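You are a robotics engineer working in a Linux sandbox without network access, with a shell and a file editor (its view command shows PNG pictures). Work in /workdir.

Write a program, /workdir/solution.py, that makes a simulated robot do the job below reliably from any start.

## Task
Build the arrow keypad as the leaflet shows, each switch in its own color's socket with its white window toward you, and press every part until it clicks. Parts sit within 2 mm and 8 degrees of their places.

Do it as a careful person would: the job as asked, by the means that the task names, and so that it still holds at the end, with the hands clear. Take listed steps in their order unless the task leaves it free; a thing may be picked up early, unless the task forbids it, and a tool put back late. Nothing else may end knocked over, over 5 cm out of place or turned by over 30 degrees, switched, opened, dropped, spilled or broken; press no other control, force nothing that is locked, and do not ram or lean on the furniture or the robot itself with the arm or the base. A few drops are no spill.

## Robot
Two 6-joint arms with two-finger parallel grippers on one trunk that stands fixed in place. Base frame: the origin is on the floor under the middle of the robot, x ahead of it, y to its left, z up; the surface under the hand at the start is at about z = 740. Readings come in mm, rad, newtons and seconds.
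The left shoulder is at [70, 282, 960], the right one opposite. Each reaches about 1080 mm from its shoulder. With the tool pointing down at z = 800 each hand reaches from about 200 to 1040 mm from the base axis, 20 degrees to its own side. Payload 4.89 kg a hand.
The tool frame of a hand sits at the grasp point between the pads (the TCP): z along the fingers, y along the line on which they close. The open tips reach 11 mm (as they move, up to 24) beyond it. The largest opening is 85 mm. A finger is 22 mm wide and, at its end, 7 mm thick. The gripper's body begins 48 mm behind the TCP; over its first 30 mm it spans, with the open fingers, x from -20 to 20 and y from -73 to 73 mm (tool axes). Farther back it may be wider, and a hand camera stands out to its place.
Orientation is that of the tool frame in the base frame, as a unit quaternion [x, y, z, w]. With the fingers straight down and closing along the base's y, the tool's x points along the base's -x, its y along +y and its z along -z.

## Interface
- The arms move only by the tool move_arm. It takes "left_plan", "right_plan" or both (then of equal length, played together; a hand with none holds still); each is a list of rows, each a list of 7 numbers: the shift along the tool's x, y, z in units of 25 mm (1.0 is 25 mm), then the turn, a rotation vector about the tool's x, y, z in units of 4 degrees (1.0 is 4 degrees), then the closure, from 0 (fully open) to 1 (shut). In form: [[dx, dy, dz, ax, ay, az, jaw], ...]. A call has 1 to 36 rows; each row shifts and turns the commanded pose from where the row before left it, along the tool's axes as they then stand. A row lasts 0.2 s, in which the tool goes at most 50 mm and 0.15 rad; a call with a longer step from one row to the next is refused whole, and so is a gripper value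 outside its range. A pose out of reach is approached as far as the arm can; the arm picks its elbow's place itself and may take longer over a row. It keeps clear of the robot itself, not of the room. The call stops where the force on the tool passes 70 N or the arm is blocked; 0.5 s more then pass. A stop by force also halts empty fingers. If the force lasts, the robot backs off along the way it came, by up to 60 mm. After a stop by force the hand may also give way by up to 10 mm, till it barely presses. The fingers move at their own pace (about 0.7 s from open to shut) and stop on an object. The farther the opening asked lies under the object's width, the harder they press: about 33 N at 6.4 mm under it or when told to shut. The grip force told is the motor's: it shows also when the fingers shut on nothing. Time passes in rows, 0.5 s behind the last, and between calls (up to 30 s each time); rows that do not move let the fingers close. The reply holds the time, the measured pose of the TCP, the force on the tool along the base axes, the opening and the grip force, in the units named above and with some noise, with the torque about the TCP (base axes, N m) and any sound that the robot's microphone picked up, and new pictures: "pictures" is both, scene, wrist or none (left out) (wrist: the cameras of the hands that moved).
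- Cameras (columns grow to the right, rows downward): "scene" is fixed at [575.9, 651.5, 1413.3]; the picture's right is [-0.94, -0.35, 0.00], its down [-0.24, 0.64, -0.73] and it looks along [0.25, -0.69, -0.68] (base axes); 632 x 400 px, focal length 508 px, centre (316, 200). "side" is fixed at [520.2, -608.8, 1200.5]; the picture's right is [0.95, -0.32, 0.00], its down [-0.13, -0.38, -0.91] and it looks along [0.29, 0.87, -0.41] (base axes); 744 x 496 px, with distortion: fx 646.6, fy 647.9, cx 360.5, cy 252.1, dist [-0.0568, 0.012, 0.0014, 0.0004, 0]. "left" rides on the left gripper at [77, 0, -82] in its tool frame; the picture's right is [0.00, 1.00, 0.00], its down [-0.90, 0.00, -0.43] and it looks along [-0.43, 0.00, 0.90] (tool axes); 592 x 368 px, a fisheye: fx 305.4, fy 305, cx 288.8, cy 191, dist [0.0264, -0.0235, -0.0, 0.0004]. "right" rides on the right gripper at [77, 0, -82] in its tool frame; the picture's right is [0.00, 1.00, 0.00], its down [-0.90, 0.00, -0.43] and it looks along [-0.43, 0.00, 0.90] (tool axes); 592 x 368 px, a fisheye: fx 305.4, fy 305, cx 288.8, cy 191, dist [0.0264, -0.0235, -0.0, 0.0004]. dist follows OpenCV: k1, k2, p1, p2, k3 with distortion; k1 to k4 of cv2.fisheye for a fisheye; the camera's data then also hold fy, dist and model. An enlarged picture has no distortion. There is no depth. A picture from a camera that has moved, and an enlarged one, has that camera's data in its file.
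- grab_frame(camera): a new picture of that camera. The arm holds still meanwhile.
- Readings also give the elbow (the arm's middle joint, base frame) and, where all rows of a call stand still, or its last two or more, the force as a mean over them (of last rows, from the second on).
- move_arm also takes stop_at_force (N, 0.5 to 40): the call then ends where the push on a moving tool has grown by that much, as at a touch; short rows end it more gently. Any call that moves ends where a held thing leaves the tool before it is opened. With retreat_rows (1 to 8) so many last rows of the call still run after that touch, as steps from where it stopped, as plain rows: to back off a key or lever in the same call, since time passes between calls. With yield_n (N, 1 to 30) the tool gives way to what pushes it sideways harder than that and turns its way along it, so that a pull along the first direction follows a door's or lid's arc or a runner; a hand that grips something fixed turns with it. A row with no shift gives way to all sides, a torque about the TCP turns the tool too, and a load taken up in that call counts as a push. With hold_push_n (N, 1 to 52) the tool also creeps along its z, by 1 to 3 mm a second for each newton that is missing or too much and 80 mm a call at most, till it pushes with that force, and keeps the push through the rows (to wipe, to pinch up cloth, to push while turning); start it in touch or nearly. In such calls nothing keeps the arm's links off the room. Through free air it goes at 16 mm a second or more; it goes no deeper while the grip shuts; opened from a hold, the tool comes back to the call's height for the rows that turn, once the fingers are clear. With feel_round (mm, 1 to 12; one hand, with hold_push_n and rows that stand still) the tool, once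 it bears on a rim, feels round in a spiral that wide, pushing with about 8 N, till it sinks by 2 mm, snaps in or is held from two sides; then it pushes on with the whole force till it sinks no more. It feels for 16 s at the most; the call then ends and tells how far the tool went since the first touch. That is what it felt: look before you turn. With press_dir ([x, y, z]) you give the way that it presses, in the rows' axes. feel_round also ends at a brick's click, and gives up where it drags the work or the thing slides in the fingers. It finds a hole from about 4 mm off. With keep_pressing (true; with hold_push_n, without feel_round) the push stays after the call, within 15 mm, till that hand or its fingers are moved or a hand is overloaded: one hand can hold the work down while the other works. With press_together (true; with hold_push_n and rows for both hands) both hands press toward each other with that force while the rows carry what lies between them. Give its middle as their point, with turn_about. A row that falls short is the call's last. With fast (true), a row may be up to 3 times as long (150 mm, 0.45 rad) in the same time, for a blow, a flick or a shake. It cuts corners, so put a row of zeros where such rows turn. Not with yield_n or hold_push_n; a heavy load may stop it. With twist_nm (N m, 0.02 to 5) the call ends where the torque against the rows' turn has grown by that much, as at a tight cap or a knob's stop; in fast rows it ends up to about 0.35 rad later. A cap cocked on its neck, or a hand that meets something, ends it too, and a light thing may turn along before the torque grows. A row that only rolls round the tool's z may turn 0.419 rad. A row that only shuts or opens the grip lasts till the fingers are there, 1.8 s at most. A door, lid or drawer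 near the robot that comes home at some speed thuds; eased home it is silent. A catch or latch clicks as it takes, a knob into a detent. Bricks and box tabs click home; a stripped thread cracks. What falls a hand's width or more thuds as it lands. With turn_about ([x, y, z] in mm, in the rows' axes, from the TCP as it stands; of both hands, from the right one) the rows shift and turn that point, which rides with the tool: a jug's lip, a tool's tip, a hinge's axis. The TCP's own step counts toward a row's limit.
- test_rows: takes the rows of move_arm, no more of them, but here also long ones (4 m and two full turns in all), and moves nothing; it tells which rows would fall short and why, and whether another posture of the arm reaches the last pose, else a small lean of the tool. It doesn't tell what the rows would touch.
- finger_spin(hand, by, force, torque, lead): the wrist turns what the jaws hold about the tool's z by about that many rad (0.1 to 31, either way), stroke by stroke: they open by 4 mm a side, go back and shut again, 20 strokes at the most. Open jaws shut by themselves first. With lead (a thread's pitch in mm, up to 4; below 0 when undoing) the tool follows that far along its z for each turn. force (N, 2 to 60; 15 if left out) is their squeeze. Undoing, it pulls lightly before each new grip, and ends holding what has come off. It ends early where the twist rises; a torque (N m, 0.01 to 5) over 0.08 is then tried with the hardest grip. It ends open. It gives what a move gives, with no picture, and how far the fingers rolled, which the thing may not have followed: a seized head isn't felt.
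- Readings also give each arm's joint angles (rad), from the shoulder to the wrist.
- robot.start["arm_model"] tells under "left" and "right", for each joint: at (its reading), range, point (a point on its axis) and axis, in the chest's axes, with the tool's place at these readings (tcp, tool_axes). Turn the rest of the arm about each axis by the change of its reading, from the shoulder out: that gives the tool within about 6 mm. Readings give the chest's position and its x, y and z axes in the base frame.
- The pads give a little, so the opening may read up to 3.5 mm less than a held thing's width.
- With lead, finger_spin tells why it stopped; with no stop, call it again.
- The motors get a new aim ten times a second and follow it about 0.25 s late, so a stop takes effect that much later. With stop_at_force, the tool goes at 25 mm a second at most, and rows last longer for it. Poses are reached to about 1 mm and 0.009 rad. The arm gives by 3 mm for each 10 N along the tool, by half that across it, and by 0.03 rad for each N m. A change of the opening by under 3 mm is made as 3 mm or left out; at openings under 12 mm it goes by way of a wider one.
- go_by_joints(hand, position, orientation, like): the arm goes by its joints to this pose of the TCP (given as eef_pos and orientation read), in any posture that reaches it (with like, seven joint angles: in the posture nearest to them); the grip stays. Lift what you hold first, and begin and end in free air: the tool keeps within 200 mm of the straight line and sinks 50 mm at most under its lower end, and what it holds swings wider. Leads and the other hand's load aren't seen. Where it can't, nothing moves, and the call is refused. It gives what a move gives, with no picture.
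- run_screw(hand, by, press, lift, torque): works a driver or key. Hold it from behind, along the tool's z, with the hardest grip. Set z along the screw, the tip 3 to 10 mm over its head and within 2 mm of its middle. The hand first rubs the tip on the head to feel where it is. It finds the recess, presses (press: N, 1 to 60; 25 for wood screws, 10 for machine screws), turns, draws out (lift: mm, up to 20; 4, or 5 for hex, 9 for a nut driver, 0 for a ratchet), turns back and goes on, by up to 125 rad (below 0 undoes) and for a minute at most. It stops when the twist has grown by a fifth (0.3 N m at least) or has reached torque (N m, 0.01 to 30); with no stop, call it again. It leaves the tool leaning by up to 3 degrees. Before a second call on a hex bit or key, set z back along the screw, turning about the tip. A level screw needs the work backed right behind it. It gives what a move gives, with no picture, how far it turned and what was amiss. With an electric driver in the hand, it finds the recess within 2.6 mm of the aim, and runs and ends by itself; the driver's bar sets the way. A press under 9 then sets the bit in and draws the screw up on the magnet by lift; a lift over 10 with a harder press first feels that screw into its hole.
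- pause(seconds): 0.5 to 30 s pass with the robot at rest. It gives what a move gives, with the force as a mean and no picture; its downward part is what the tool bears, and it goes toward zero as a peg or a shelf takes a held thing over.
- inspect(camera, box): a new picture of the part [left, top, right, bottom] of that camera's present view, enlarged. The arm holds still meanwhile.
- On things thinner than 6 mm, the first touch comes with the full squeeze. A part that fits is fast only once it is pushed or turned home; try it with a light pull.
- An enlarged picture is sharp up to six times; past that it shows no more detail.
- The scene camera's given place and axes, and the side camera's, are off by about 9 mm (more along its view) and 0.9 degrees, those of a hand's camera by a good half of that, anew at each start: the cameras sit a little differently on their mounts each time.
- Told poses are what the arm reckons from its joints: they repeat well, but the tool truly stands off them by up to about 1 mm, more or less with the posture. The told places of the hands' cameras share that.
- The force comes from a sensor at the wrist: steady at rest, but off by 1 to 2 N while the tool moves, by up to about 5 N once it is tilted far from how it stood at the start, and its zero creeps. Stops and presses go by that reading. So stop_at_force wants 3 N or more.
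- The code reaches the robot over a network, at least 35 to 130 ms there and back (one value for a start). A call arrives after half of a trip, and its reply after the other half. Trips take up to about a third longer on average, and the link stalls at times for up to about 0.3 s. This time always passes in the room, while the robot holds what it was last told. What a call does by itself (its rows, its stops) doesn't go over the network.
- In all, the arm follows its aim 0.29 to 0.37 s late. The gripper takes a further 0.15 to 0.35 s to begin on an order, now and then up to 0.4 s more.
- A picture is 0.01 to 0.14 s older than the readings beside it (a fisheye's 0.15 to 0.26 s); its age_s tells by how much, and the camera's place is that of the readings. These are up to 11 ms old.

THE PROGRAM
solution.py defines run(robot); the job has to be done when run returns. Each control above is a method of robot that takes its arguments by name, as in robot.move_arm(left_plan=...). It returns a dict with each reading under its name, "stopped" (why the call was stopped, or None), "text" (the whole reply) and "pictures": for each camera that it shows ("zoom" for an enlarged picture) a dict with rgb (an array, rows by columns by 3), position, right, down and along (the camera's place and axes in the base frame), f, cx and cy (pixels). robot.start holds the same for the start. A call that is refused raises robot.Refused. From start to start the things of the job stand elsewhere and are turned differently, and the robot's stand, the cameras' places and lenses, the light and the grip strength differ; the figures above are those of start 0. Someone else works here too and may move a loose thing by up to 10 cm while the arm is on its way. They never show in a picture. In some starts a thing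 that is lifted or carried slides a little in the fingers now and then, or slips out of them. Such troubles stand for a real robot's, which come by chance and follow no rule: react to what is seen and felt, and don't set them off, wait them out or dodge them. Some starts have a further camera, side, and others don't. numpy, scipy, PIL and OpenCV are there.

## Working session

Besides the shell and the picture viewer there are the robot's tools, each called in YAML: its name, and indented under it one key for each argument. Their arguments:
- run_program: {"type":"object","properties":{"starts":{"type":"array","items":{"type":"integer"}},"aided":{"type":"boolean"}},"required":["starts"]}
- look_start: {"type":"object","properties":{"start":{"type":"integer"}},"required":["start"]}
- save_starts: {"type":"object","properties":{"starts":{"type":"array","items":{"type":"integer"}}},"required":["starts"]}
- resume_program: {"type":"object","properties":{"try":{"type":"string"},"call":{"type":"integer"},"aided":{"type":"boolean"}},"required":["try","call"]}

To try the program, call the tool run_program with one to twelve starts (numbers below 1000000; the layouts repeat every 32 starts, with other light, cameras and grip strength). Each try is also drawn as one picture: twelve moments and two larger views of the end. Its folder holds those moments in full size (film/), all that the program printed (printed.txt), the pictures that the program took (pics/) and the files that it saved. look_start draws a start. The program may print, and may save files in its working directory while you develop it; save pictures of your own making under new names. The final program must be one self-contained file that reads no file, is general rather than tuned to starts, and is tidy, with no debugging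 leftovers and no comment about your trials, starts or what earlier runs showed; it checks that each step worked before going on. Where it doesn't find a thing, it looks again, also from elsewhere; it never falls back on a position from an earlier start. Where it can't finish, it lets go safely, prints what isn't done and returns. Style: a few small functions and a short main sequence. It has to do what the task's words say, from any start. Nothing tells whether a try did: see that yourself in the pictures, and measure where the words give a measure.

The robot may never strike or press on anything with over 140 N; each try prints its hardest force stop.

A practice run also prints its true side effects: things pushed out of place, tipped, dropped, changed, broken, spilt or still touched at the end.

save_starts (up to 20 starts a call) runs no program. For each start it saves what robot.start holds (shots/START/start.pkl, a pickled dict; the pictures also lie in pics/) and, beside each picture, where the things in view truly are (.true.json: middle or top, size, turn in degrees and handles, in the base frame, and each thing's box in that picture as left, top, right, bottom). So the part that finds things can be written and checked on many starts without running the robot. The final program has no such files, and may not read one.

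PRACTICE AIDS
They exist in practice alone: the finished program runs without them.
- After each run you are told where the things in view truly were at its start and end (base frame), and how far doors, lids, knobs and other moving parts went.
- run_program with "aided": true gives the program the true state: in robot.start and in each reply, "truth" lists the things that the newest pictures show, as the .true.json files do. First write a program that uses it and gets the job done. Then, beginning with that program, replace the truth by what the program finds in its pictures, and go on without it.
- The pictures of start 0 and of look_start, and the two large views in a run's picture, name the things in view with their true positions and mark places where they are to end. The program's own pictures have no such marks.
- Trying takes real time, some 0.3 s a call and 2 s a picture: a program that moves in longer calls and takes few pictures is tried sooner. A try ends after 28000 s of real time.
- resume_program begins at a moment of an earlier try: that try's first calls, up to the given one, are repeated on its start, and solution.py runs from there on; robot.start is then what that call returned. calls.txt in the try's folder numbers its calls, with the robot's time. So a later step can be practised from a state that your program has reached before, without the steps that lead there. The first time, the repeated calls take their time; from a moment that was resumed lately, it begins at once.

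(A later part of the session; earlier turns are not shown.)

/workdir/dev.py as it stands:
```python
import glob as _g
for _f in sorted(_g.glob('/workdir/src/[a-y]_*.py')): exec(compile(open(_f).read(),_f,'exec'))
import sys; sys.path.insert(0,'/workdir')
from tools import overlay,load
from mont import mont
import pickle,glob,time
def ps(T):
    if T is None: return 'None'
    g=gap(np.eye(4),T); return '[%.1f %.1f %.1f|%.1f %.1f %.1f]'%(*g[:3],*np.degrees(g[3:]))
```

```bash
cd /workdir/runs && cut -c1-150 015_start24/log.txt
```

```text
  23 survey -> 4 views k001
  26 spot_case -> [754.0 80.0 767.0|-0.0 -0.0 -90.0]
  42 refine -> measure_case found 0.77 d[0.7 -0.4 2.9|-0.0 0.0 -0.1] k002
  47 play -> touch l [4] w0.0 F[ 0 -1  2] at [750. 105. 794.] miss 6.9 STOP: 12 : the force on the t 
  48 touch -> 769.6883720930233 expected 769.89
  49 refine -> measure_case found 0.77 d[-0.0 -0.0 0.0|-0.0 -0.0 -0.0] k003
  49 measure_case -> True left [754.7 79.6 769.7|-0.0 0.0 -90.1] mount [-4.0 0.9 -1.0|-0.2 0.2 -0.2]
  70 refine -> measure_case found 0.77 d[0.4 -0.6 -0.5|-0.0 -0.0 -0.2] k004
  75 play -> touch r [4] w0.0 F[0 0 1] at [750. 105. 793.] miss 7.0 STOP: 12 : the force on the t 
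  76 touch -> 769.2883720930232 expected 769.21
  77 refine -> measure_case found 0.77 d[-0.0 0.0 -0.0|0.0 0.0 -0.0] k005
  77 measure_case -> True right [755.2 79.0 769.3|-0.0 -0.0 -90.2] mount [2.7 2.3 5.8|0.4 0.1 0.4]
  77 find_parts ()
  96  survey -> 4 views k006
 107  recognise -> display 0.95 at [656. -20. 756.] tilt 0 yaw -81 of 3 k007
 114  recognise -> yellow keycap 1.01 at [663. 340. 746.] tilt 0 yaw -111 of 2 k008
 121  recognise -> green keycap 0.99 at [655. 187. 756.] tilt 0 yaw 169 of 2 k009
 133  recognise -> yellow switch 0.99 at [ 727. -130.  759.] tilt 0 yaw -9 of 1 k010
 142  recognise -> red switch 0.94 at [738. 338. 749.] tilt 0 yaw -65 of 2 k011
 155  recognise -> blue switch 0.97 at [ 773. -103.  759.] tilt 0 yaw -100 of 2 k012
 165  recognise -> red keycap 0.96 at [570. 333. 746.] tilt 0 yaw 11 of 1 k013
 173  recognise -> controller 0.92 at [839. -49. 756.] tilt 0 yaw 73 of 1 k014
 180  recognise -> green switch 0.88 at [564. 153. 749.] tilt 0 yaw -115 of 1 k015
 187  recognise -> blue keycap 0.03 at [739.  59. 759.] tilt 0 yaw 0 of 1 k016
 193  recognise -> blue keycap 1.00 at [871. 218. 756.] tilt 0 yaw 135 of 1 k017
 200  recognise -> front knob 0.98 at [660.  53. 758.] tilt 0 yaw -4 of 2 k018
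 206  recognise -> back knob 0.96 at [869.  63. 758.] tilt 0 yaw 5 of 1 k019
 206 find_parts -> mat [756.4 77.9 750.0|0.0 -0.0 -0.1] leaflet [161.6 0.3 -10.0|-0.0 0.0 0.1] missing []
 206 mount ==== display
 206  pick display left w26 slack 18 lean 0 roll 55
 210   refine -> pick found 0.92 d[0.0 0.2 0.3|0.1 -0.2 0.0] k020
 215  pick -> w25.9
 219  refine -> sight_load found 0.83 d[-0.0 -0.1 0.2|0.0 0.6 -0.3] k021
 219  refine -> sight_case found 0.74 d[-0.3 0.8 0.6|0.0 0.0 0.2] k022
 223  play -> insert l [5] w25.9 F[1 0 1] rel [0.1 -0.0 5.2|-0.1 -0.1 -0.1] STOP: 7 : the force on the to 
 228  refine -> sight_load found 0.82 d[-0.0 0.0 -0.0|0.1 0.3 0.0] k023
 228  refine -> sight_case found 0.76 d[0.2 -0.1 0.1|-0.0 0.0 -0.0] k024
 233  play -> insert l [5] w25.9 F[ 0 -1  1] rel [0.0 -0.0 5.3|0.2 0.2 -0.0] STOP: 7 : the force on the to 
 238  refine -> sight_load found 0.83 d[0.0 0.2 0.3|0.2 0.0 -0.1] k025
 238  refine -> sight_case found 0.74 d[-0.4 0.1 -0.3|0.0 -0.0 0.0] k026
 242  play -> insert l [5] w25.9 F[ 1 -1  1] rel [-0.1 0.0 5.8|-0.0 0.1 0.3] STOP: 7 : the force on the to 
 273  play -> insert l [10, 2] w25.9 F[ 2 -4  9] rel [0.1 -0.4 3.1|-0.0 -0.3 -0.0]  
 282  refine -> sight_load found 0.84 d[0.0 -0.1 -0.1|-0.1 -0.2 0.3] k027
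 282  refine -> sight_case found 0.34 d[-1.3 0.7 0.2|0.0 0.0 0.2] k028
 282  refine -> sight_case found 0.35 d[-4.3 0.7 0.2|0.0 -0.1 0.3] k029
 294  play -> travel l [] w0.0 F[0 0 1] at [ 704.  238. 1029.] miss 37.6 STOP: 12 : the held thing lef heard: thud
 294  lift_over -> FAILED left [726.7 268.0 1030.0|0.0 180.0 0.0]
 297  survey -> 3 views k030
 299  spot_case -> [766.0 84.0 767.0|-0.0 -0.0 -90.0]
 306  refine -> measure_case found 0.71 d[-1.0 -3.9 2.7|0.0 -0.1 0.2] k031
 306  measure_case -> True left [765.0 80.1 769.7|0.1 -0.0 -89.8] mount [-4.0 0.9 -1.0|-0.2 0.2 -0.2]
 310  still_holds -> LOST w0.0
 310  insert -> FAILED
 310  locate display
 310   find_parts (0,)
 322    survey -> 4 views k032
 335    recognise -> display 0.91 at [674.  69. 756.] tilt 180 yaw -27 of 1 k033
 335   find_parts -> mat [756.4 76.5 750.0|0.0 -0.0 -0.1] leaflet [161.6 -2.3 -10.0|-0.0 0.0 0.1] missing []
 335  find_parts ()
 346   survey -> 4 views k034
 350  find_parts -> mat [756.3 77.0 750.0|-0.0 -0.0 -0.0] leaflet [161.7 -2.9 -10.0|0.0 0.0 0.0] missing []
 352  turning_grip -> none
 352  locate display
 362   recognise -> display 0.92 at [674.  69. 756.] tilt 180 yaw 174 of 1 k035
 362  find_parts ()
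 374   survey -> 4 views k036
 377  find_parts -> mat [756.1 76.6 750.0|-0.0 -0.0 -0.0] leaflet [161.9 -2.5 -10.0|0.0 0.0 0.0] missing []
 380  turning_grip -> none
 380  locate display
 390   recognise -> display 0.92 at [674.  69. 756.] tilt 180 yaw 132 of 1 k037
 390  find_parts ()
 404   survey -> 4 views k038
 407  find_parts -> mat [756.1 76.7 750.0|-0.0 -0.0 -0.1] leaflet [161.9 -2.5 -10.0|0.0 0.0 0.1] missing []
 409  turning_grip -> none
 409  locate display
 419   recognise -> display 0.92 at [674.  69. 756.] tilt 180 yaw 100 of 1 k039
 419  find_parts ()
 432   survey -> 4 views k040
 435  find_parts -> mat [756.4 76.6 750.0|-0.0 -0.0 -0.1] leaflet [161.6 1.6 -10.0|0.0 0.0 0.1] missing []
 438  turning_grip -> none
 438  locate display
 450   recognise -> display 0.91 at [674.  69. 756.] tilt 180 yaw -158 of 1 k041
 450  find_parts ()
 465   survey -> 4 views k042
 469  find_parts -> mat [756.2 76.8 750.0|-0.0 -0.0 -0.0] leaflet [161.8 -2.7 -10.0|0.0 0.0 0.0] missing []
 472  turning_grip -> none
 472  locate display
 484   recognise -> display 0.92 at [674.  69. 756.] tilt 180 yaw 133 of 1 k043
 484  find_parts ()
 496   survey -> 4 views k044
 500  find_parts -> mat [756.3 76.6 750.0|-0.0 -0.0 -0.1] leaflet [161.7 -2.3 -10.0|0.0 0.0 0.1] missing []
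 503  turning_grip -> none
 503  locate display
 514   recognise -> display 0.91 at [674.  69. 756.] tilt 180 yaw 170 of 1 k045
 514  find_parts ()
 526   survey -> 4 views k046
 530  find_parts -> mat [756.2 76.7 750.0|-0.0 -0.0 -0.1] leaflet [161.8 1.4 -10.0|0.0 0.0 0.1] missing []
 532  turning_grip -> none
 532  locate display
 544   recognise -> display 0.92 at [674.  69. 756.] tilt 180 yaw 179 of 1 k047
 544  find_parts ()
 561   survey -> 4 views k048
 565  find_parts -> mat [756.3 76.7 750.0|-0.0 -0.0 -0.1] leaflet [161.7 -2.4 -10.0|0.0 0.0 0.1] missing []
 567  turning_grip -> none
 567  locate display
 581   recognise -> display 0.92 at [674.  69. 756.] tilt 180 yaw -136 of 1 k049
 581  find_parts ()
 598   survey -> 4 views k050
 601  find_parts -> mat [756.4 76.7 750.0|-0.0 -0.0 -0.1] leaflet [161.6 -2.6 -10.0|0.0 0.0 0.1] missing []
 604  turning_grip -> none
 604 mount ==== controller
 604  pick controller left w21 slack 18 lean 0 roll -5
 610   refine -> pick found 0.01 d[-0.4 0.1 -0.1|-0.0 -0.2 -0.1] k051
 610  pick -> w32.4 FAILED
 610  locate controller
 619   recognise -> controller 0.92 at [787. -45. 756.] tilt 1 yaw 73 of 1 k052
 619  pick controller right w21 slack 18 lean 1 roll -146
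 629   refine -> pick found 0.95 d[0.0 -0.7 -0.3|-0.5 -0.3 -0.2] k053
 635  pick -> w20.8
 645  refine -> sight_load found 0.86 d[-0.0 0.0 0.4|0.2 -0.4 -0.1] k054
 645  refine -> sight_case found 0.71 d[0.3 -0.2 -0.2|-0.1 -0.0 -0.1] k055
 652  play -> insert r [5] w20.8 F[1 0 0] rel [-0.1 0.2 5.3|0.0 -0.2 0.0] STOP: 7 : the force on the to 
 658  refine -> sight_load found 0.85 d[-0.0 0.0 0.0|-0.1 0.0 -0.0] k056
 658  refine -> sight_case found 0.70 d[0.1 -0.2 0.0|-0.0 -0.0 -0.0] k057
 663  play -> insert r [5] w20.8 F[1 0 0] rel [0.1 0.2 5.5|-0.0 0.1 -0.0] STOP: 8 : the force on the to 
 669  refine -> sight_load found 0.84 d[0.0 -0.0 0.0|-0.2 0.1 -0.0] k058
 669  refine -> sight_case found 0.69 d[-0.2 -0.1 -0.1|-0.0 -0.0 -0.0] k059
 674  play -> insert r [5] w20.8 F[1 0 0] rel [0.0 0.6 5.8|-0.1 0.0 0.0] STOP: 8 : the force on the to 
 703  play -> insert r [10, 2] w21.3 F[1 2 8] rel [-1.2 -0.6 3.1|0.1 0.5 1.6]  
 710  refine -> sight_load found 0.83 d[-0.3 0.0 0.3|0.4 0.1 -0.4] k060
 710  refine -> sight_case found 0.70 d[1.2 4.2 0.1|0.0 -0.0 2.0] k061
 716  play -> insert r [5] w21.3 F[1 0 1] rel [0.0 0.6 5.8|-0.2 -0.0 0.1] STOP: 8 : the force on the to 
 724  play -> insert r [10, 2] w21.3 F[2 0 0] rel [1.7 -2.0 4.9|0.5 0.6 0.1] STOP: 2 : it sank and bears a 
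 729  refine -> sight_load found 0.85 d[0.3 -0.1 -0.3|-0.1 -0.0 0.1] k062
 730  refine -> sight_case found 0.68 d[-1.5 -1.9 0.1|-0.0 -0.0 0.3] k063
 735  play -> insert r [5] w20.8 F[1 0 0] rel [-0.0 0.3 5.3|-0.2 -0.1 -0.2] STOP: 7 : the force on the to 
 746  play -> insert r [10, 2] w20.8 F[3 2 0] rel [-1.5 1.8 3.6|-0.3 -0.3 0.0] STOP: 2 : it sank and bears a 
 748  insert -> FAILED
 749  set_down [568.  42. 748.] tilt 0 lean 0
 753   refine -> sight_load found 0.90 d[-0.1 -0.0 0.1|0.0 -0.2 0.2] k064
 756   play -> set_down r [3] w20.8 F[0 0 0] at [568.  42. 771.] miss 0.8 STOP: 9 : the force on the to 
 759  locate controller
 764   recognise -> controller 0.95 at [568.  42. 746.] tilt 0 yaw -60 of 1 k065
 764  pick controller left w21 slack 18 lean 0 roll -55
 771   refine -> pick found 0.91 d[-0.6 0.6 -0.0|-0.1 0.2 0.2] k066
 776  pick -> w20.8
 781  refine -> sight_load found 0.88 d[-0.0 -0.0 0.2|-0.2 0.0 0.1] k067
 781  refine -> sight_case found 0.83 d[0.3 2.6 0.2|0.1 0.0 0.3] k068
 785  play -> insert l [5] w20.8 F[1 0 0] rel [-0.2 0.7 5.6|0.3 0.1 -0.0] STOP: 7 : the force on the to 
 790  refine -> sight_load found 0.90 d[0.0 0.0 -0.0|0.1 0.0 -0.0] k069
 790  refine -> sight_case found 0.83 d[0.0 0.1 0.1|-0.0 -0.1 0.1] k070
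 795  play -> insert l [5] w20.8 F[ 0 -1  0] rel [0.2 0.0 5.4|-0.3 -0.1 -0.0] STOP: 7 : the force on the to 
 800 Traceback (most recent call last):
  File "<string>", line 77, in run
  File "/workdir/src/g_actions.py", line 325, in run
    mount(bench, part)
    ~~~~~^^^^^^^^^^^^^
  File "<string>", line 21, in w
  File "/workdir/src/g_actions.py", line 285, in mount
    if not bring(bench, part):
           ~~~~~^^^^^^^^^^^^^
  File "/workdir/src/g_actions.py", line 262, in bring
    done = pick(bench, part, *plan) and insert(bench, plan[0], plan[2])
                                        ~~~~~~^^^^^^^^^^^^^^^^^^^^^^^^^
  File "<string>", line 21, in w
  File "/workdir/src/g_actions.py", line 193, in insert
    view = bench.view(hand, apply(seat, 10 * Z), 55)
  File "/workdir/src/f_bench.py", line 115, in view
    view = hand.picture(target, radius)
  File "<string>", line 25, in w
  File "<string>", line 58, in _dog
<run_path>.Watchdog: time

 800 END sim time 861.6
```

```bash
cd /workdir/runs && cut -c1-140 015_start28/log.txt | grep -v "survey\|find_parts" | sed -n '7,400p' | grep -v "recognise.*tilt 0 .*k0[01]" | head -120
```

```text
  74 refine -> measure_case found 0.81 d[-0.4 -0.1 -0.1|0.0 0.0 0.1] k004
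  79 play -> touch r [4] w0.0 F[0 0 1] at [600.   6. 794.] miss 6.6 STOP: 12 : the force on the t 
  80 touch -> 769.4883720930233 expected 769.76
  81 refine -> measure_case found 0.81 d[0.0 -0.0 0.0|0.0 0.0 0.0] k005
  81 measure_case -> True right [604.9 -20.3 769.5|0.0 0.0 -90.0] mount [1.9 3.0 -3.8|-0.1 -0.2 0.3]
 154  recognise -> controller 0.88 at [ 638. -147.  756.] tilt 1 yaw -113 of 1 k012
 192  recognise -> blue switch 0.78 at [ 736. -151.  748.] tilt 75 yaw -40 of 1 k016
 205 mount ==== display
 205  pick display right w26 slack 18 lean 0 roll -57
 208   refine -> pick found 0.96 d[0.3 0.2 0.3|-0.0 0.1 -0.0] k019
 214  pick -> w26.0
 221  refine -> sight_load found 0.83 d[-0.1 -0.3 -0.2|-0.2 0.2 0.0] k020
 221  refine -> sight_case found 0.84 d[-0.1 0.3 0.2|-0.0 -0.0 0.0] k021
 225  play -> insert r [5] w26.0 F[0 0 1] rel [0.4 -0.1 4.9|0.2 0.2 -0.0] STOP: 7 : the force on the to 
 231  refine -> sight_load found 0.82 d[-0.0 -0.0 0.0|0.0 0.1 -0.1] k022
 231  refine -> sight_case found 0.84 d[-0.0 -0.1 -0.1|-0.0 0.0 0.0] k023
 235  play -> insert r [5] w26.0 F[0 0 1] rel [0.2 0.7 5.0|-0.3 0.0 -0.1] STOP: 7 : the force on the to 
 240  refine -> sight_load found 0.85 d[-0.0 -0.0 -0.1|-0.1 -0.1 0.1] k024
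 240  refine -> sight_case found 0.85 d[0.1 0.0 0.1|0.1 -0.0 0.0] k025
 246  play -> insert r [5] w26.0 F[0 0 1] rel [0.3 0.3 4.7|0.2 0.1 -0.0] STOP: 7 : the force on the to 
 277  play -> insert r [10, 2] w26.0 F[-2  1  1] rel [1.5 -4.4 1.8|1.0 0.1 0.6] STOP: 2 : it sank and bears a 
 282  play -> insert r [20] w26.0 F[-7 -1 19] rel [1.8 -3.8 -0.9|1.2 0.2 0.6]  heard: snap
 289  refine -> sight_case found 0.91 d[-3.9 -1.4 0.3|0.1 -0.1 0.2] k026
 289  refine -> inspect_seat found 0.88 d[0.2 -0.1 -0.3|-0.0 -0.8 0.0] k027
 289  height_in_socket -> -0.35
 290 mount ==== controller
 290  pick controller right w21 slack 18 lean 1 roll 37
 293   refine -> pick found 0.97 d[0.3 -0.1 -0.1|0.5 0.2 0.1] k028
 299  pick -> w21.2
 303  refine -> sight_load found 0.85 d[0.1 -0.1 -0.1|-0.4 -1.0 -0.3] k029
 304  refine -> sight_case found 0.71 d[0.1 0.0 -0.2|-0.2 0.0 0.1] k030
 310  play -> insert r [5] w21.2 F[0 0 1] rel [0.1 -0.1 4.8|-0.1 0.0 -0.2] STOP: 8 : the force on the to 
 315  refine -> sight_load found 0.84 d[0.0 -0.0 -0.0|-0.2 0.1 -0.1] k031
 316  refine -> sight_case found 0.71 d[-0.2 -0.1 0.1|-0.1 -0.0 -0.0] k032
 321  play -> insert r [5] w21.2 F[0 0 1] rel [0.1 0.1 5.0|0.1 0.2 0.4] STOP: 7 : the force on the to 
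 328  refine -> sight_load found 0.85 d[-0.0 0.0 0.0|-0.1 -0.1 0.1] k033
 328  refine -> sight_case found 0.70 d[-0.0 0.1 0.0|-0.1 -0.0 -0.0] k034
 334  play -> insert r [5] w20.8 F[0 0 1] rel [0.1 0.1 4.8|-0.1 -0.0 -0.1] STOP: 7 : the force on the to 
 346  play -> insert r [10, 2] w20.8 F[ 0 -1  0] rel [3.2 -0.0 2.8|0.5 0.5 -0.1] STOP: 2 : it sank and bears a 
 352  refine -> sight_load found 0.85 d[0.0 -0.0 -0.1|0.2 0.0 0.1] k035
 352  refine -> sight_case found 0.70 d[-0.4 -0.2 0.0|-0.0 -0.0 0.1] k036
 357  play -> insert r [5] w20.8 F[0 0 0] rel [0.2 0.4 5.0|-0.0 -0.1 -0.0] STOP: 7 : the force on the to 
 373  play -> insert r [10, 2] w20.8 F[-1 -1  0] rel [0.5 -0.9 2.5|-0.0 -0.5 0.8] STOP: 2 : it sank and bears a 
 377  play -> insert r [20] w20.8 F[0 0 1] rel [0.5 -0.6 -0.7|0.1 -0.5 0.7] STOP: 10 : the force on the t heard: snap
 383  refine -> sight_case found 0.84 d[-0.7 -0.3 -0.2|-0.0 0.1 0.5] k037
 383  refine -> inspect_seat found 0.55 d[-0.0 0.0 0.4|-0.0 0.3 0.6] k038
 383  height_in_socket -> 0.42
 383 mount ==== blue switch
 400  turning_grip -> none
 400  locate blue switch
 412   recognise -> blue switch 0.81 at [ 736. -151.  748.] tilt 75 yaw -40 of 1 k040
 430  turning_grip -> none
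 430  locate blue switch
 444   recognise -> blue switch 0.81 at [ 736. -151.  748.] tilt 75 yaw -40 of 1 k042
 465  turning_grip -> none
 465  locate blue switch
 479   recognise -> blue switch 0.82 at [ 736. -151.  748.] tilt 75 yaw -40 of 1 k044
 497  turning_grip -> none
 497  locate blue switch
 509   recognise -> blue switch 0.81 at [ 736. -151.  747.] tilt 75 yaw -40 of 1 k046
 527  turning_grip -> none
 527  locate blue switch
 540   recognise -> blue switch 0.81 at [ 736. -151.  748.] tilt 75 yaw -40 of 1 k048
 563  turning_grip -> none
 563  locate blue switch
 578   recognise -> blue switch 0.81 at [ 736. -151.  747.] tilt 75 yaw -40 of 1 k050
 601  turning_grip -> none
 601  locate blue switch
 615   recognise -> blue switch 0.83 at [ 736. -151.  747.] tilt 75 yaw -40 of 1 k052
 635  turning_grip -> none
 635  locate blue switch
 650   recognise -> blue switch 0.81 at [ 736. -151.  748.] tilt 75 yaw -40 of 1 k054
 669  turning_grip -> none
 669  locate blue switch
 684   recognise -> blue switch 0.82 at [ 736. -151.  748.] tilt 75 yaw -40 of 1 k056
 702  turning_grip -> none
 702 mount ==== red switch
 721  turning_grip -> ok
 721  pick red switch left w16 slack 12 lean 0 roll -115
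 728   refine -> pick found 0.94 d[-0.2 -0.3 0.1|-0.0 0.1 0.0] k059
 733  pick -> w15.6
 733  set_down [658. 126. 758.] tilt 0 lean 0
 738   refine -> sight_load found 0.99 d[0.0 0.1 0.0|0.2 -0.1 -0.2] k060
 742   play -> set_down l [3] w15.6 F[1 1 1] at [655. 126. 782.] miss 1.0 STOP: 8 : the force on the to 
 745  locate red switch
 751   recognise -> red switch 0.99 at [658. 126. 760.] tilt 0 yaw -0 of 1 k061
 751  pick red switch left w16 slack 18 lean 0 roll -14
 754   refine -> pick found 0.98 d[-0.1 0.3 0.2|0.2 -0.2 0.0] k062
 759  pick -> w15.6
 763  refine -> sight_load found 0.68 d[0.1 -0.1 -0.1|0.9 -0.1 -0.1] k063
 763  refine -> sight_case found 0.81 d[0.5 -0.3 0.5|0.4 0.1 -0.2] k064
 768  play -> insert l [5] w15.6 F[0 1 1] rel [-0.5 -0.2 1.7|-0.2 0.0 0.3] STOP: 11 : the force on the t 
 779  play -> press l [28] w0.0 F[-4  4 28] tip [12.1 -7.1  9.4]  heard: snap
 783  refine -> sight_case found 0.91 d[-0.0 -0.0 0.5|0.1 -0.0 0.0] k065
 783  refine -> inspect_seat found 0.80 d[-0.0 -0.0 -0.1|-0.0 -0.2 0.0] k066
 783  height_in_socket -> -0.07
 784 mount ==== yellow switch
 784  pick yellow switch left w16 slack 18 lean 0 roll -27
 787   refine -> pick found 0.96 d[-0.1 0.1 0.4|0.1 -0.2 0.0] k067
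 792  pick -> w15.6
 796  refine -> sight_load found 0.66 d[0.1 -0.1 -0.0|-0.1 -0.4 -0.2] k068
 796  refine -> sight_case found 0.74 d[0.0 0.2 0.1|-0.1 -0.0 -0.0] k069
 802  play -> insert l [5] w15.6 F[0 1 1] rel [0.1 -0.0 1.1|-0.1 0.1 -0.0] STOP: 14 : the force on the t 
 811  play -> press l [28] w0.0 F[0 1 2] tip [ -9.9 -29.    9.1] STOP: 15 : the force on the t heard: snap
 815 Traceback (most recent call last):
  File "<string>", line 77, in run
  File "/workdir/src/g_actions.py", line 325, in run
    mount(bench, part)
    ~~~~~^^^^^^^^^^^^^
  File "<string>", line 21, in w
  File "/workdir/src/g_actions.py", line 289, in mount
    height = height_in_socket(bench, part) if inspect_seat(bench, part) else None
                                              ~~~~~~~~~~~~^^^^^^^^^^^^^
  File "/workdir/src/g_actions.py", line 246, in inspect_seat
    views = bench.look(hand, part.centre, 50, (35,), but=part)
  File "/workdir/src/f_bench.py", line 137, in look
    views.append(self.view(hand, target, radius))
                 ~~~~~~~~~^^^^^^^^^^^^^^^^^^^^^^
  File "/workdir/src/f_bench.py", line 115, in view
    view = hand.picture(target, radius)
```

```bash
cd /workdir && cut -c1-170 runs/011_start28/printed.txt | head -42; grep -n "descend\|for \|move" exp1.py | sed -n '1,60p' | tail -14 | cut -c1-220
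```

```text
display right [505.   -70.23 758.35][-0.94 -0.55 82.01] 0.71
  grip [  50.  -100.2  -14.4] w 26.0 F [-0.1, -0.1, 0.5] right joints allow a turn about the tool's z of: [4.014, -1.92]
  case [-0.22 -0.14  0.46] 0.67
  held [0.13 0.13 0.14][-0.36  0.1   0.12] 0.59
  z7 seat [0.1 0.5 6.6] [-1.8 31.6 14.7] w 26.0 F [0.2, 0.2, 0.4] right joints allow a turn about the tool's z of: [1.047, -5.061]
  z4 seat [0.4 0.8 5.1] [-1.6 32.  13.2] w 26.0 F [-0.4, -0.4, 3.6] right joints allow a turn about the tool's z of: [1.047, -5.061]
  z2 seat [0.3 0.5 4.3] [-1.6 31.7 12.4] w 26.0 F [-0.8, -0.3, 5.6] right joints allow a turn about the tool's z of: [1.047, -5.061]
  z0 seat [0.3 0.5 4.3] [-1.6 31.7 12.4] w 26.0 F [-2.9, -1.1, 11.2] right joints allow a turn about the tool's z of: [1.047, -5.061]
  z-2 seat [0.3 0.6 4.3] [-1.6 31.8 12.4] w 26.0 F [-4.6, -2.7, 17.9] right joints allow a turn about the tool's z of: [1.047, -5.061]
  z-4 seat [0.3 0.4 4. ] [-1.7 31.6 12.1] w 26.0 F [-6.5, -3.1, 23.6] right joints allow a turn about the tool's z of: [1.047, -5.061]
  above [-1.6 31.5 21.3] w 0.0 F [-0.3, 0.2, 0.4] right joints allow a turn about the tool's z of: [1.047, -4.887]
  press [-1.9 31.5 19.3] w 0.0 F [-0.3, -0.1, 0.9] right joints allow a turn about the tool's z of: [1.047, -4.887] stopped in row 4 (right hand): the force on the tool c
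  press [-1.9 31.5 19.2] w 0.0 F [0.3, 0.1, 0.9] right joints allow a turn about the tool's z of: [1.047, -4.887] stopped in row 6 (right hand): the force on the tool cha
  press [-1.9 31.4 19.2] w 0.0 F [0.0, 0.4, 0.8] right joints allow a turn about the tool's z of: [1.047, -4.887] stopped in row 6 (right hand): the force on the tool cha
  press [-1.9 31.6 19.2] w 0.0 F [0.3, 0.3, 1.8] right joints allow a turn about the tool's z of: [1.047, -4.887] stopped in row 6 (right hand): the force on the tool cha
  press [-1.9 31.6 19.2] w 0.0 F [0.0, 0.2, 1.6] right joints allow a turn about the tool's z of: [1.047, -4.887] stopped in row 6 (right hand): the force on the tool cha
  end [0.   0.28 5.  ][ 0.3  -0.09  0.07] 0.74
controller right [ 628.06 -197.27  758.11][   0.73    0.61 -111.07] 0.72
  grip [176.8  22.9 -14.1] w 20.8 F [0.0, 0.3, 0.1] right joints allow a turn about the tool's z of: [2.443, -3.491]
  case [ 0.95 -0.3  -0.07] 0.44
  held [-0.25 -0.3   0.57][ 0.1  -0.39  0.27] 0.62
  z7 seat [-0.2 -0.2  7.4] [-60.3   0.   16. ] w 20.8 F [0.1, 1.8, 1.1] right joints allow a turn about the tool's z of: [2.443, -3.491]
  z4 seat [-0.2  0.1  6. ] [-60.3   0.3  14.6] w 20.8 F [-0.8, 0.3, 4.5] right joints allow a turn about the tool's z of: [2.443, -3.491]
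  z2 seat [-0.3  0.2  5.5] [-60.4   0.4  14.1] w 20.8 F [-1.4, -0.2, 8.5] right joints allow a turn about the tool's z of: [2.443, -3.491]
  z0 seat [-0.1  0.1  4.3] [-60.2   0.3  12.9] w 20.8 F [-0.2, 1.0, 11.1] right joints allow a turn about the tool's z of: [2.443, -3.491]
  z-2 seat [-0.1  0.5  3.4] [-60.2   0.7  12. ] w 20.8 F [-1.4, 0.2, 14.6] right joints allow a turn about the tool's z of: [2.443, -3.491]
  z-4 seat [-0.1  0.   0.5] [-60.3   0.3   9.1] w 20.8 F [-1.5, -0.5, 13.3] right joints allow a turn about the tool's z of: [2.443, -3.491] heard: snap
  above [-59.6  -0.1  20.8] w 0.0 F [0.0, -0.1, 0.2] right joints allow a turn about the tool's z of: [2.443, -3.491]
  press [-59.7   0.1  13. ] w 0.0 F [0.2, 0.4, 1.4] right joints allow a turn about the tool's z of: [2.443, -3.491] stopped in row 11 (right hand): the force on the tool
  press [-59.7   0.2  13. ] w 0.0 F [0.5, -0.2, 1.5] right joints allow a turn about the tool's z of: [2.443, -3.491] stopped in row 6 (right hand): the force on the tool
  press [-59.8   0.3  12.9] w 0.0 F [0.1, 0.1, 2.0] right joints allow a turn about the tool's z of: [2.443, -3.491] stopped in row 6 (right hand): the force on the tool 
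  press [-59.8   0.3  13. ] w 0.0 F [-0.5, -0.1, 1.8] right joints allow a turn about the tool's z of: [2.443, -3.491] stopped in row 6 (right hand): the force on the too
  press [-59.6  -0.2  12.9] w 0.0 F [-0.2, 0.4, 2.0] right joints allow a turn about the tool's z of: [2.443, -3.491] stopped in row 6 (right hand): the force on the tool
  end [-0.12  0.09 -0.2 ][-0.07 -2.09  0.28] 0.91
red key switch left [565.02 281.87 748.26][-1.3000e-01 -1.0000e-02  1.1413e+02] 0.55
  grip [-301.7  -38.6  -20.3] w 14.8 F [0.2, 0.3, 3.4] left joints allow a turn about the tool's z of: [3.491, -2.618]
  case [ 0.42 -0.03 -0.36] 0.59
  held [-0.16  0.18 -0.04][-0.06 -0.29  0.24] 0.09
  z7 seat [ 0.1 -0.2  6.9] [11.7 -8.2  8.4] w 0.0 F [0.8, 0.0, 0.8] left joints allow a turn about the tool's z of: [0.349, -5.585]
  z4 seat [-0.5 -0.6  3.8] [11.1 -8.6  5.3] w 0.0 F [0.8, -0.2, 0.6] left joints allow a turn about the tool's z of: [0.349, -5.585]
  z2 seat [ 0.2 -0.3  1.5] [11.8 -8.3  3. ] w 0.0 F [0.3, -0.6, 0.6] left joints allow a turn about the tool's z of: [0.349, -5.585]
  z0 seat [ 0.3 -0.  -0.6] [11.9 -8.   0.9] w 0.0 F [0.3, -0.5, 0.3] left joints allow a turn about the tool's z of: [0.349, -5.585]
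29:            h.move(lookpose(P,165,yaw,-10),rest=3); V.append(h.picture(P,m.radius+8))
32:        Gs=[turn(Z,a+90-ax)@shift(z=tipz+tip_of(w))@DOWN for a in (0,180)]
36:        h.open_to(op); h.move(shift(z=40)@T@G); h.move(T@G,step=15,rest=3)
38:        h.move(shift(z=60)@h.aim,step=20); h.move(shift(z=45)@C@seat@inv(held),rest=3)
41:        h.move(shift(z=16)@C@seat@inv(held),step=15,rest=3)
45:        h.move(shift(z=12)@C@seat@inv(held),step=15,rest=3)
46:        for z in (7,4,2,0,-2,-4):
47:            ok=h.move(shift(z=z)@C@seat@inv(held),step=1,stop_at_force=12,rest=2); rep(h,f'z{z} seat {apply(inv(C@seat),(h.pose@held)[:3,3]).round(1)}')
49:        h.open_to(w+6); h.play([h.aim]*4); h.move(shift(z=35)@h.aim,step=15)
52:        h.move(shift(z=10)@Pp,step=10,rest=4); rep(h,'above')
53:        for F in (4,8,8,8,8):
54:            h.move(shift(z=-8)@Pp,step=1,stop_at_force=F); rep(h,f'press')
55:        h.move(shift(z=40)@Pp,step=15); h.open_to(60)
56:        h.move(lookpose(apply(C,(0,0,0)),190,0,-20),rest=3); v=h.picture(apply(C@seat,m.centre),m.radius+20)
```

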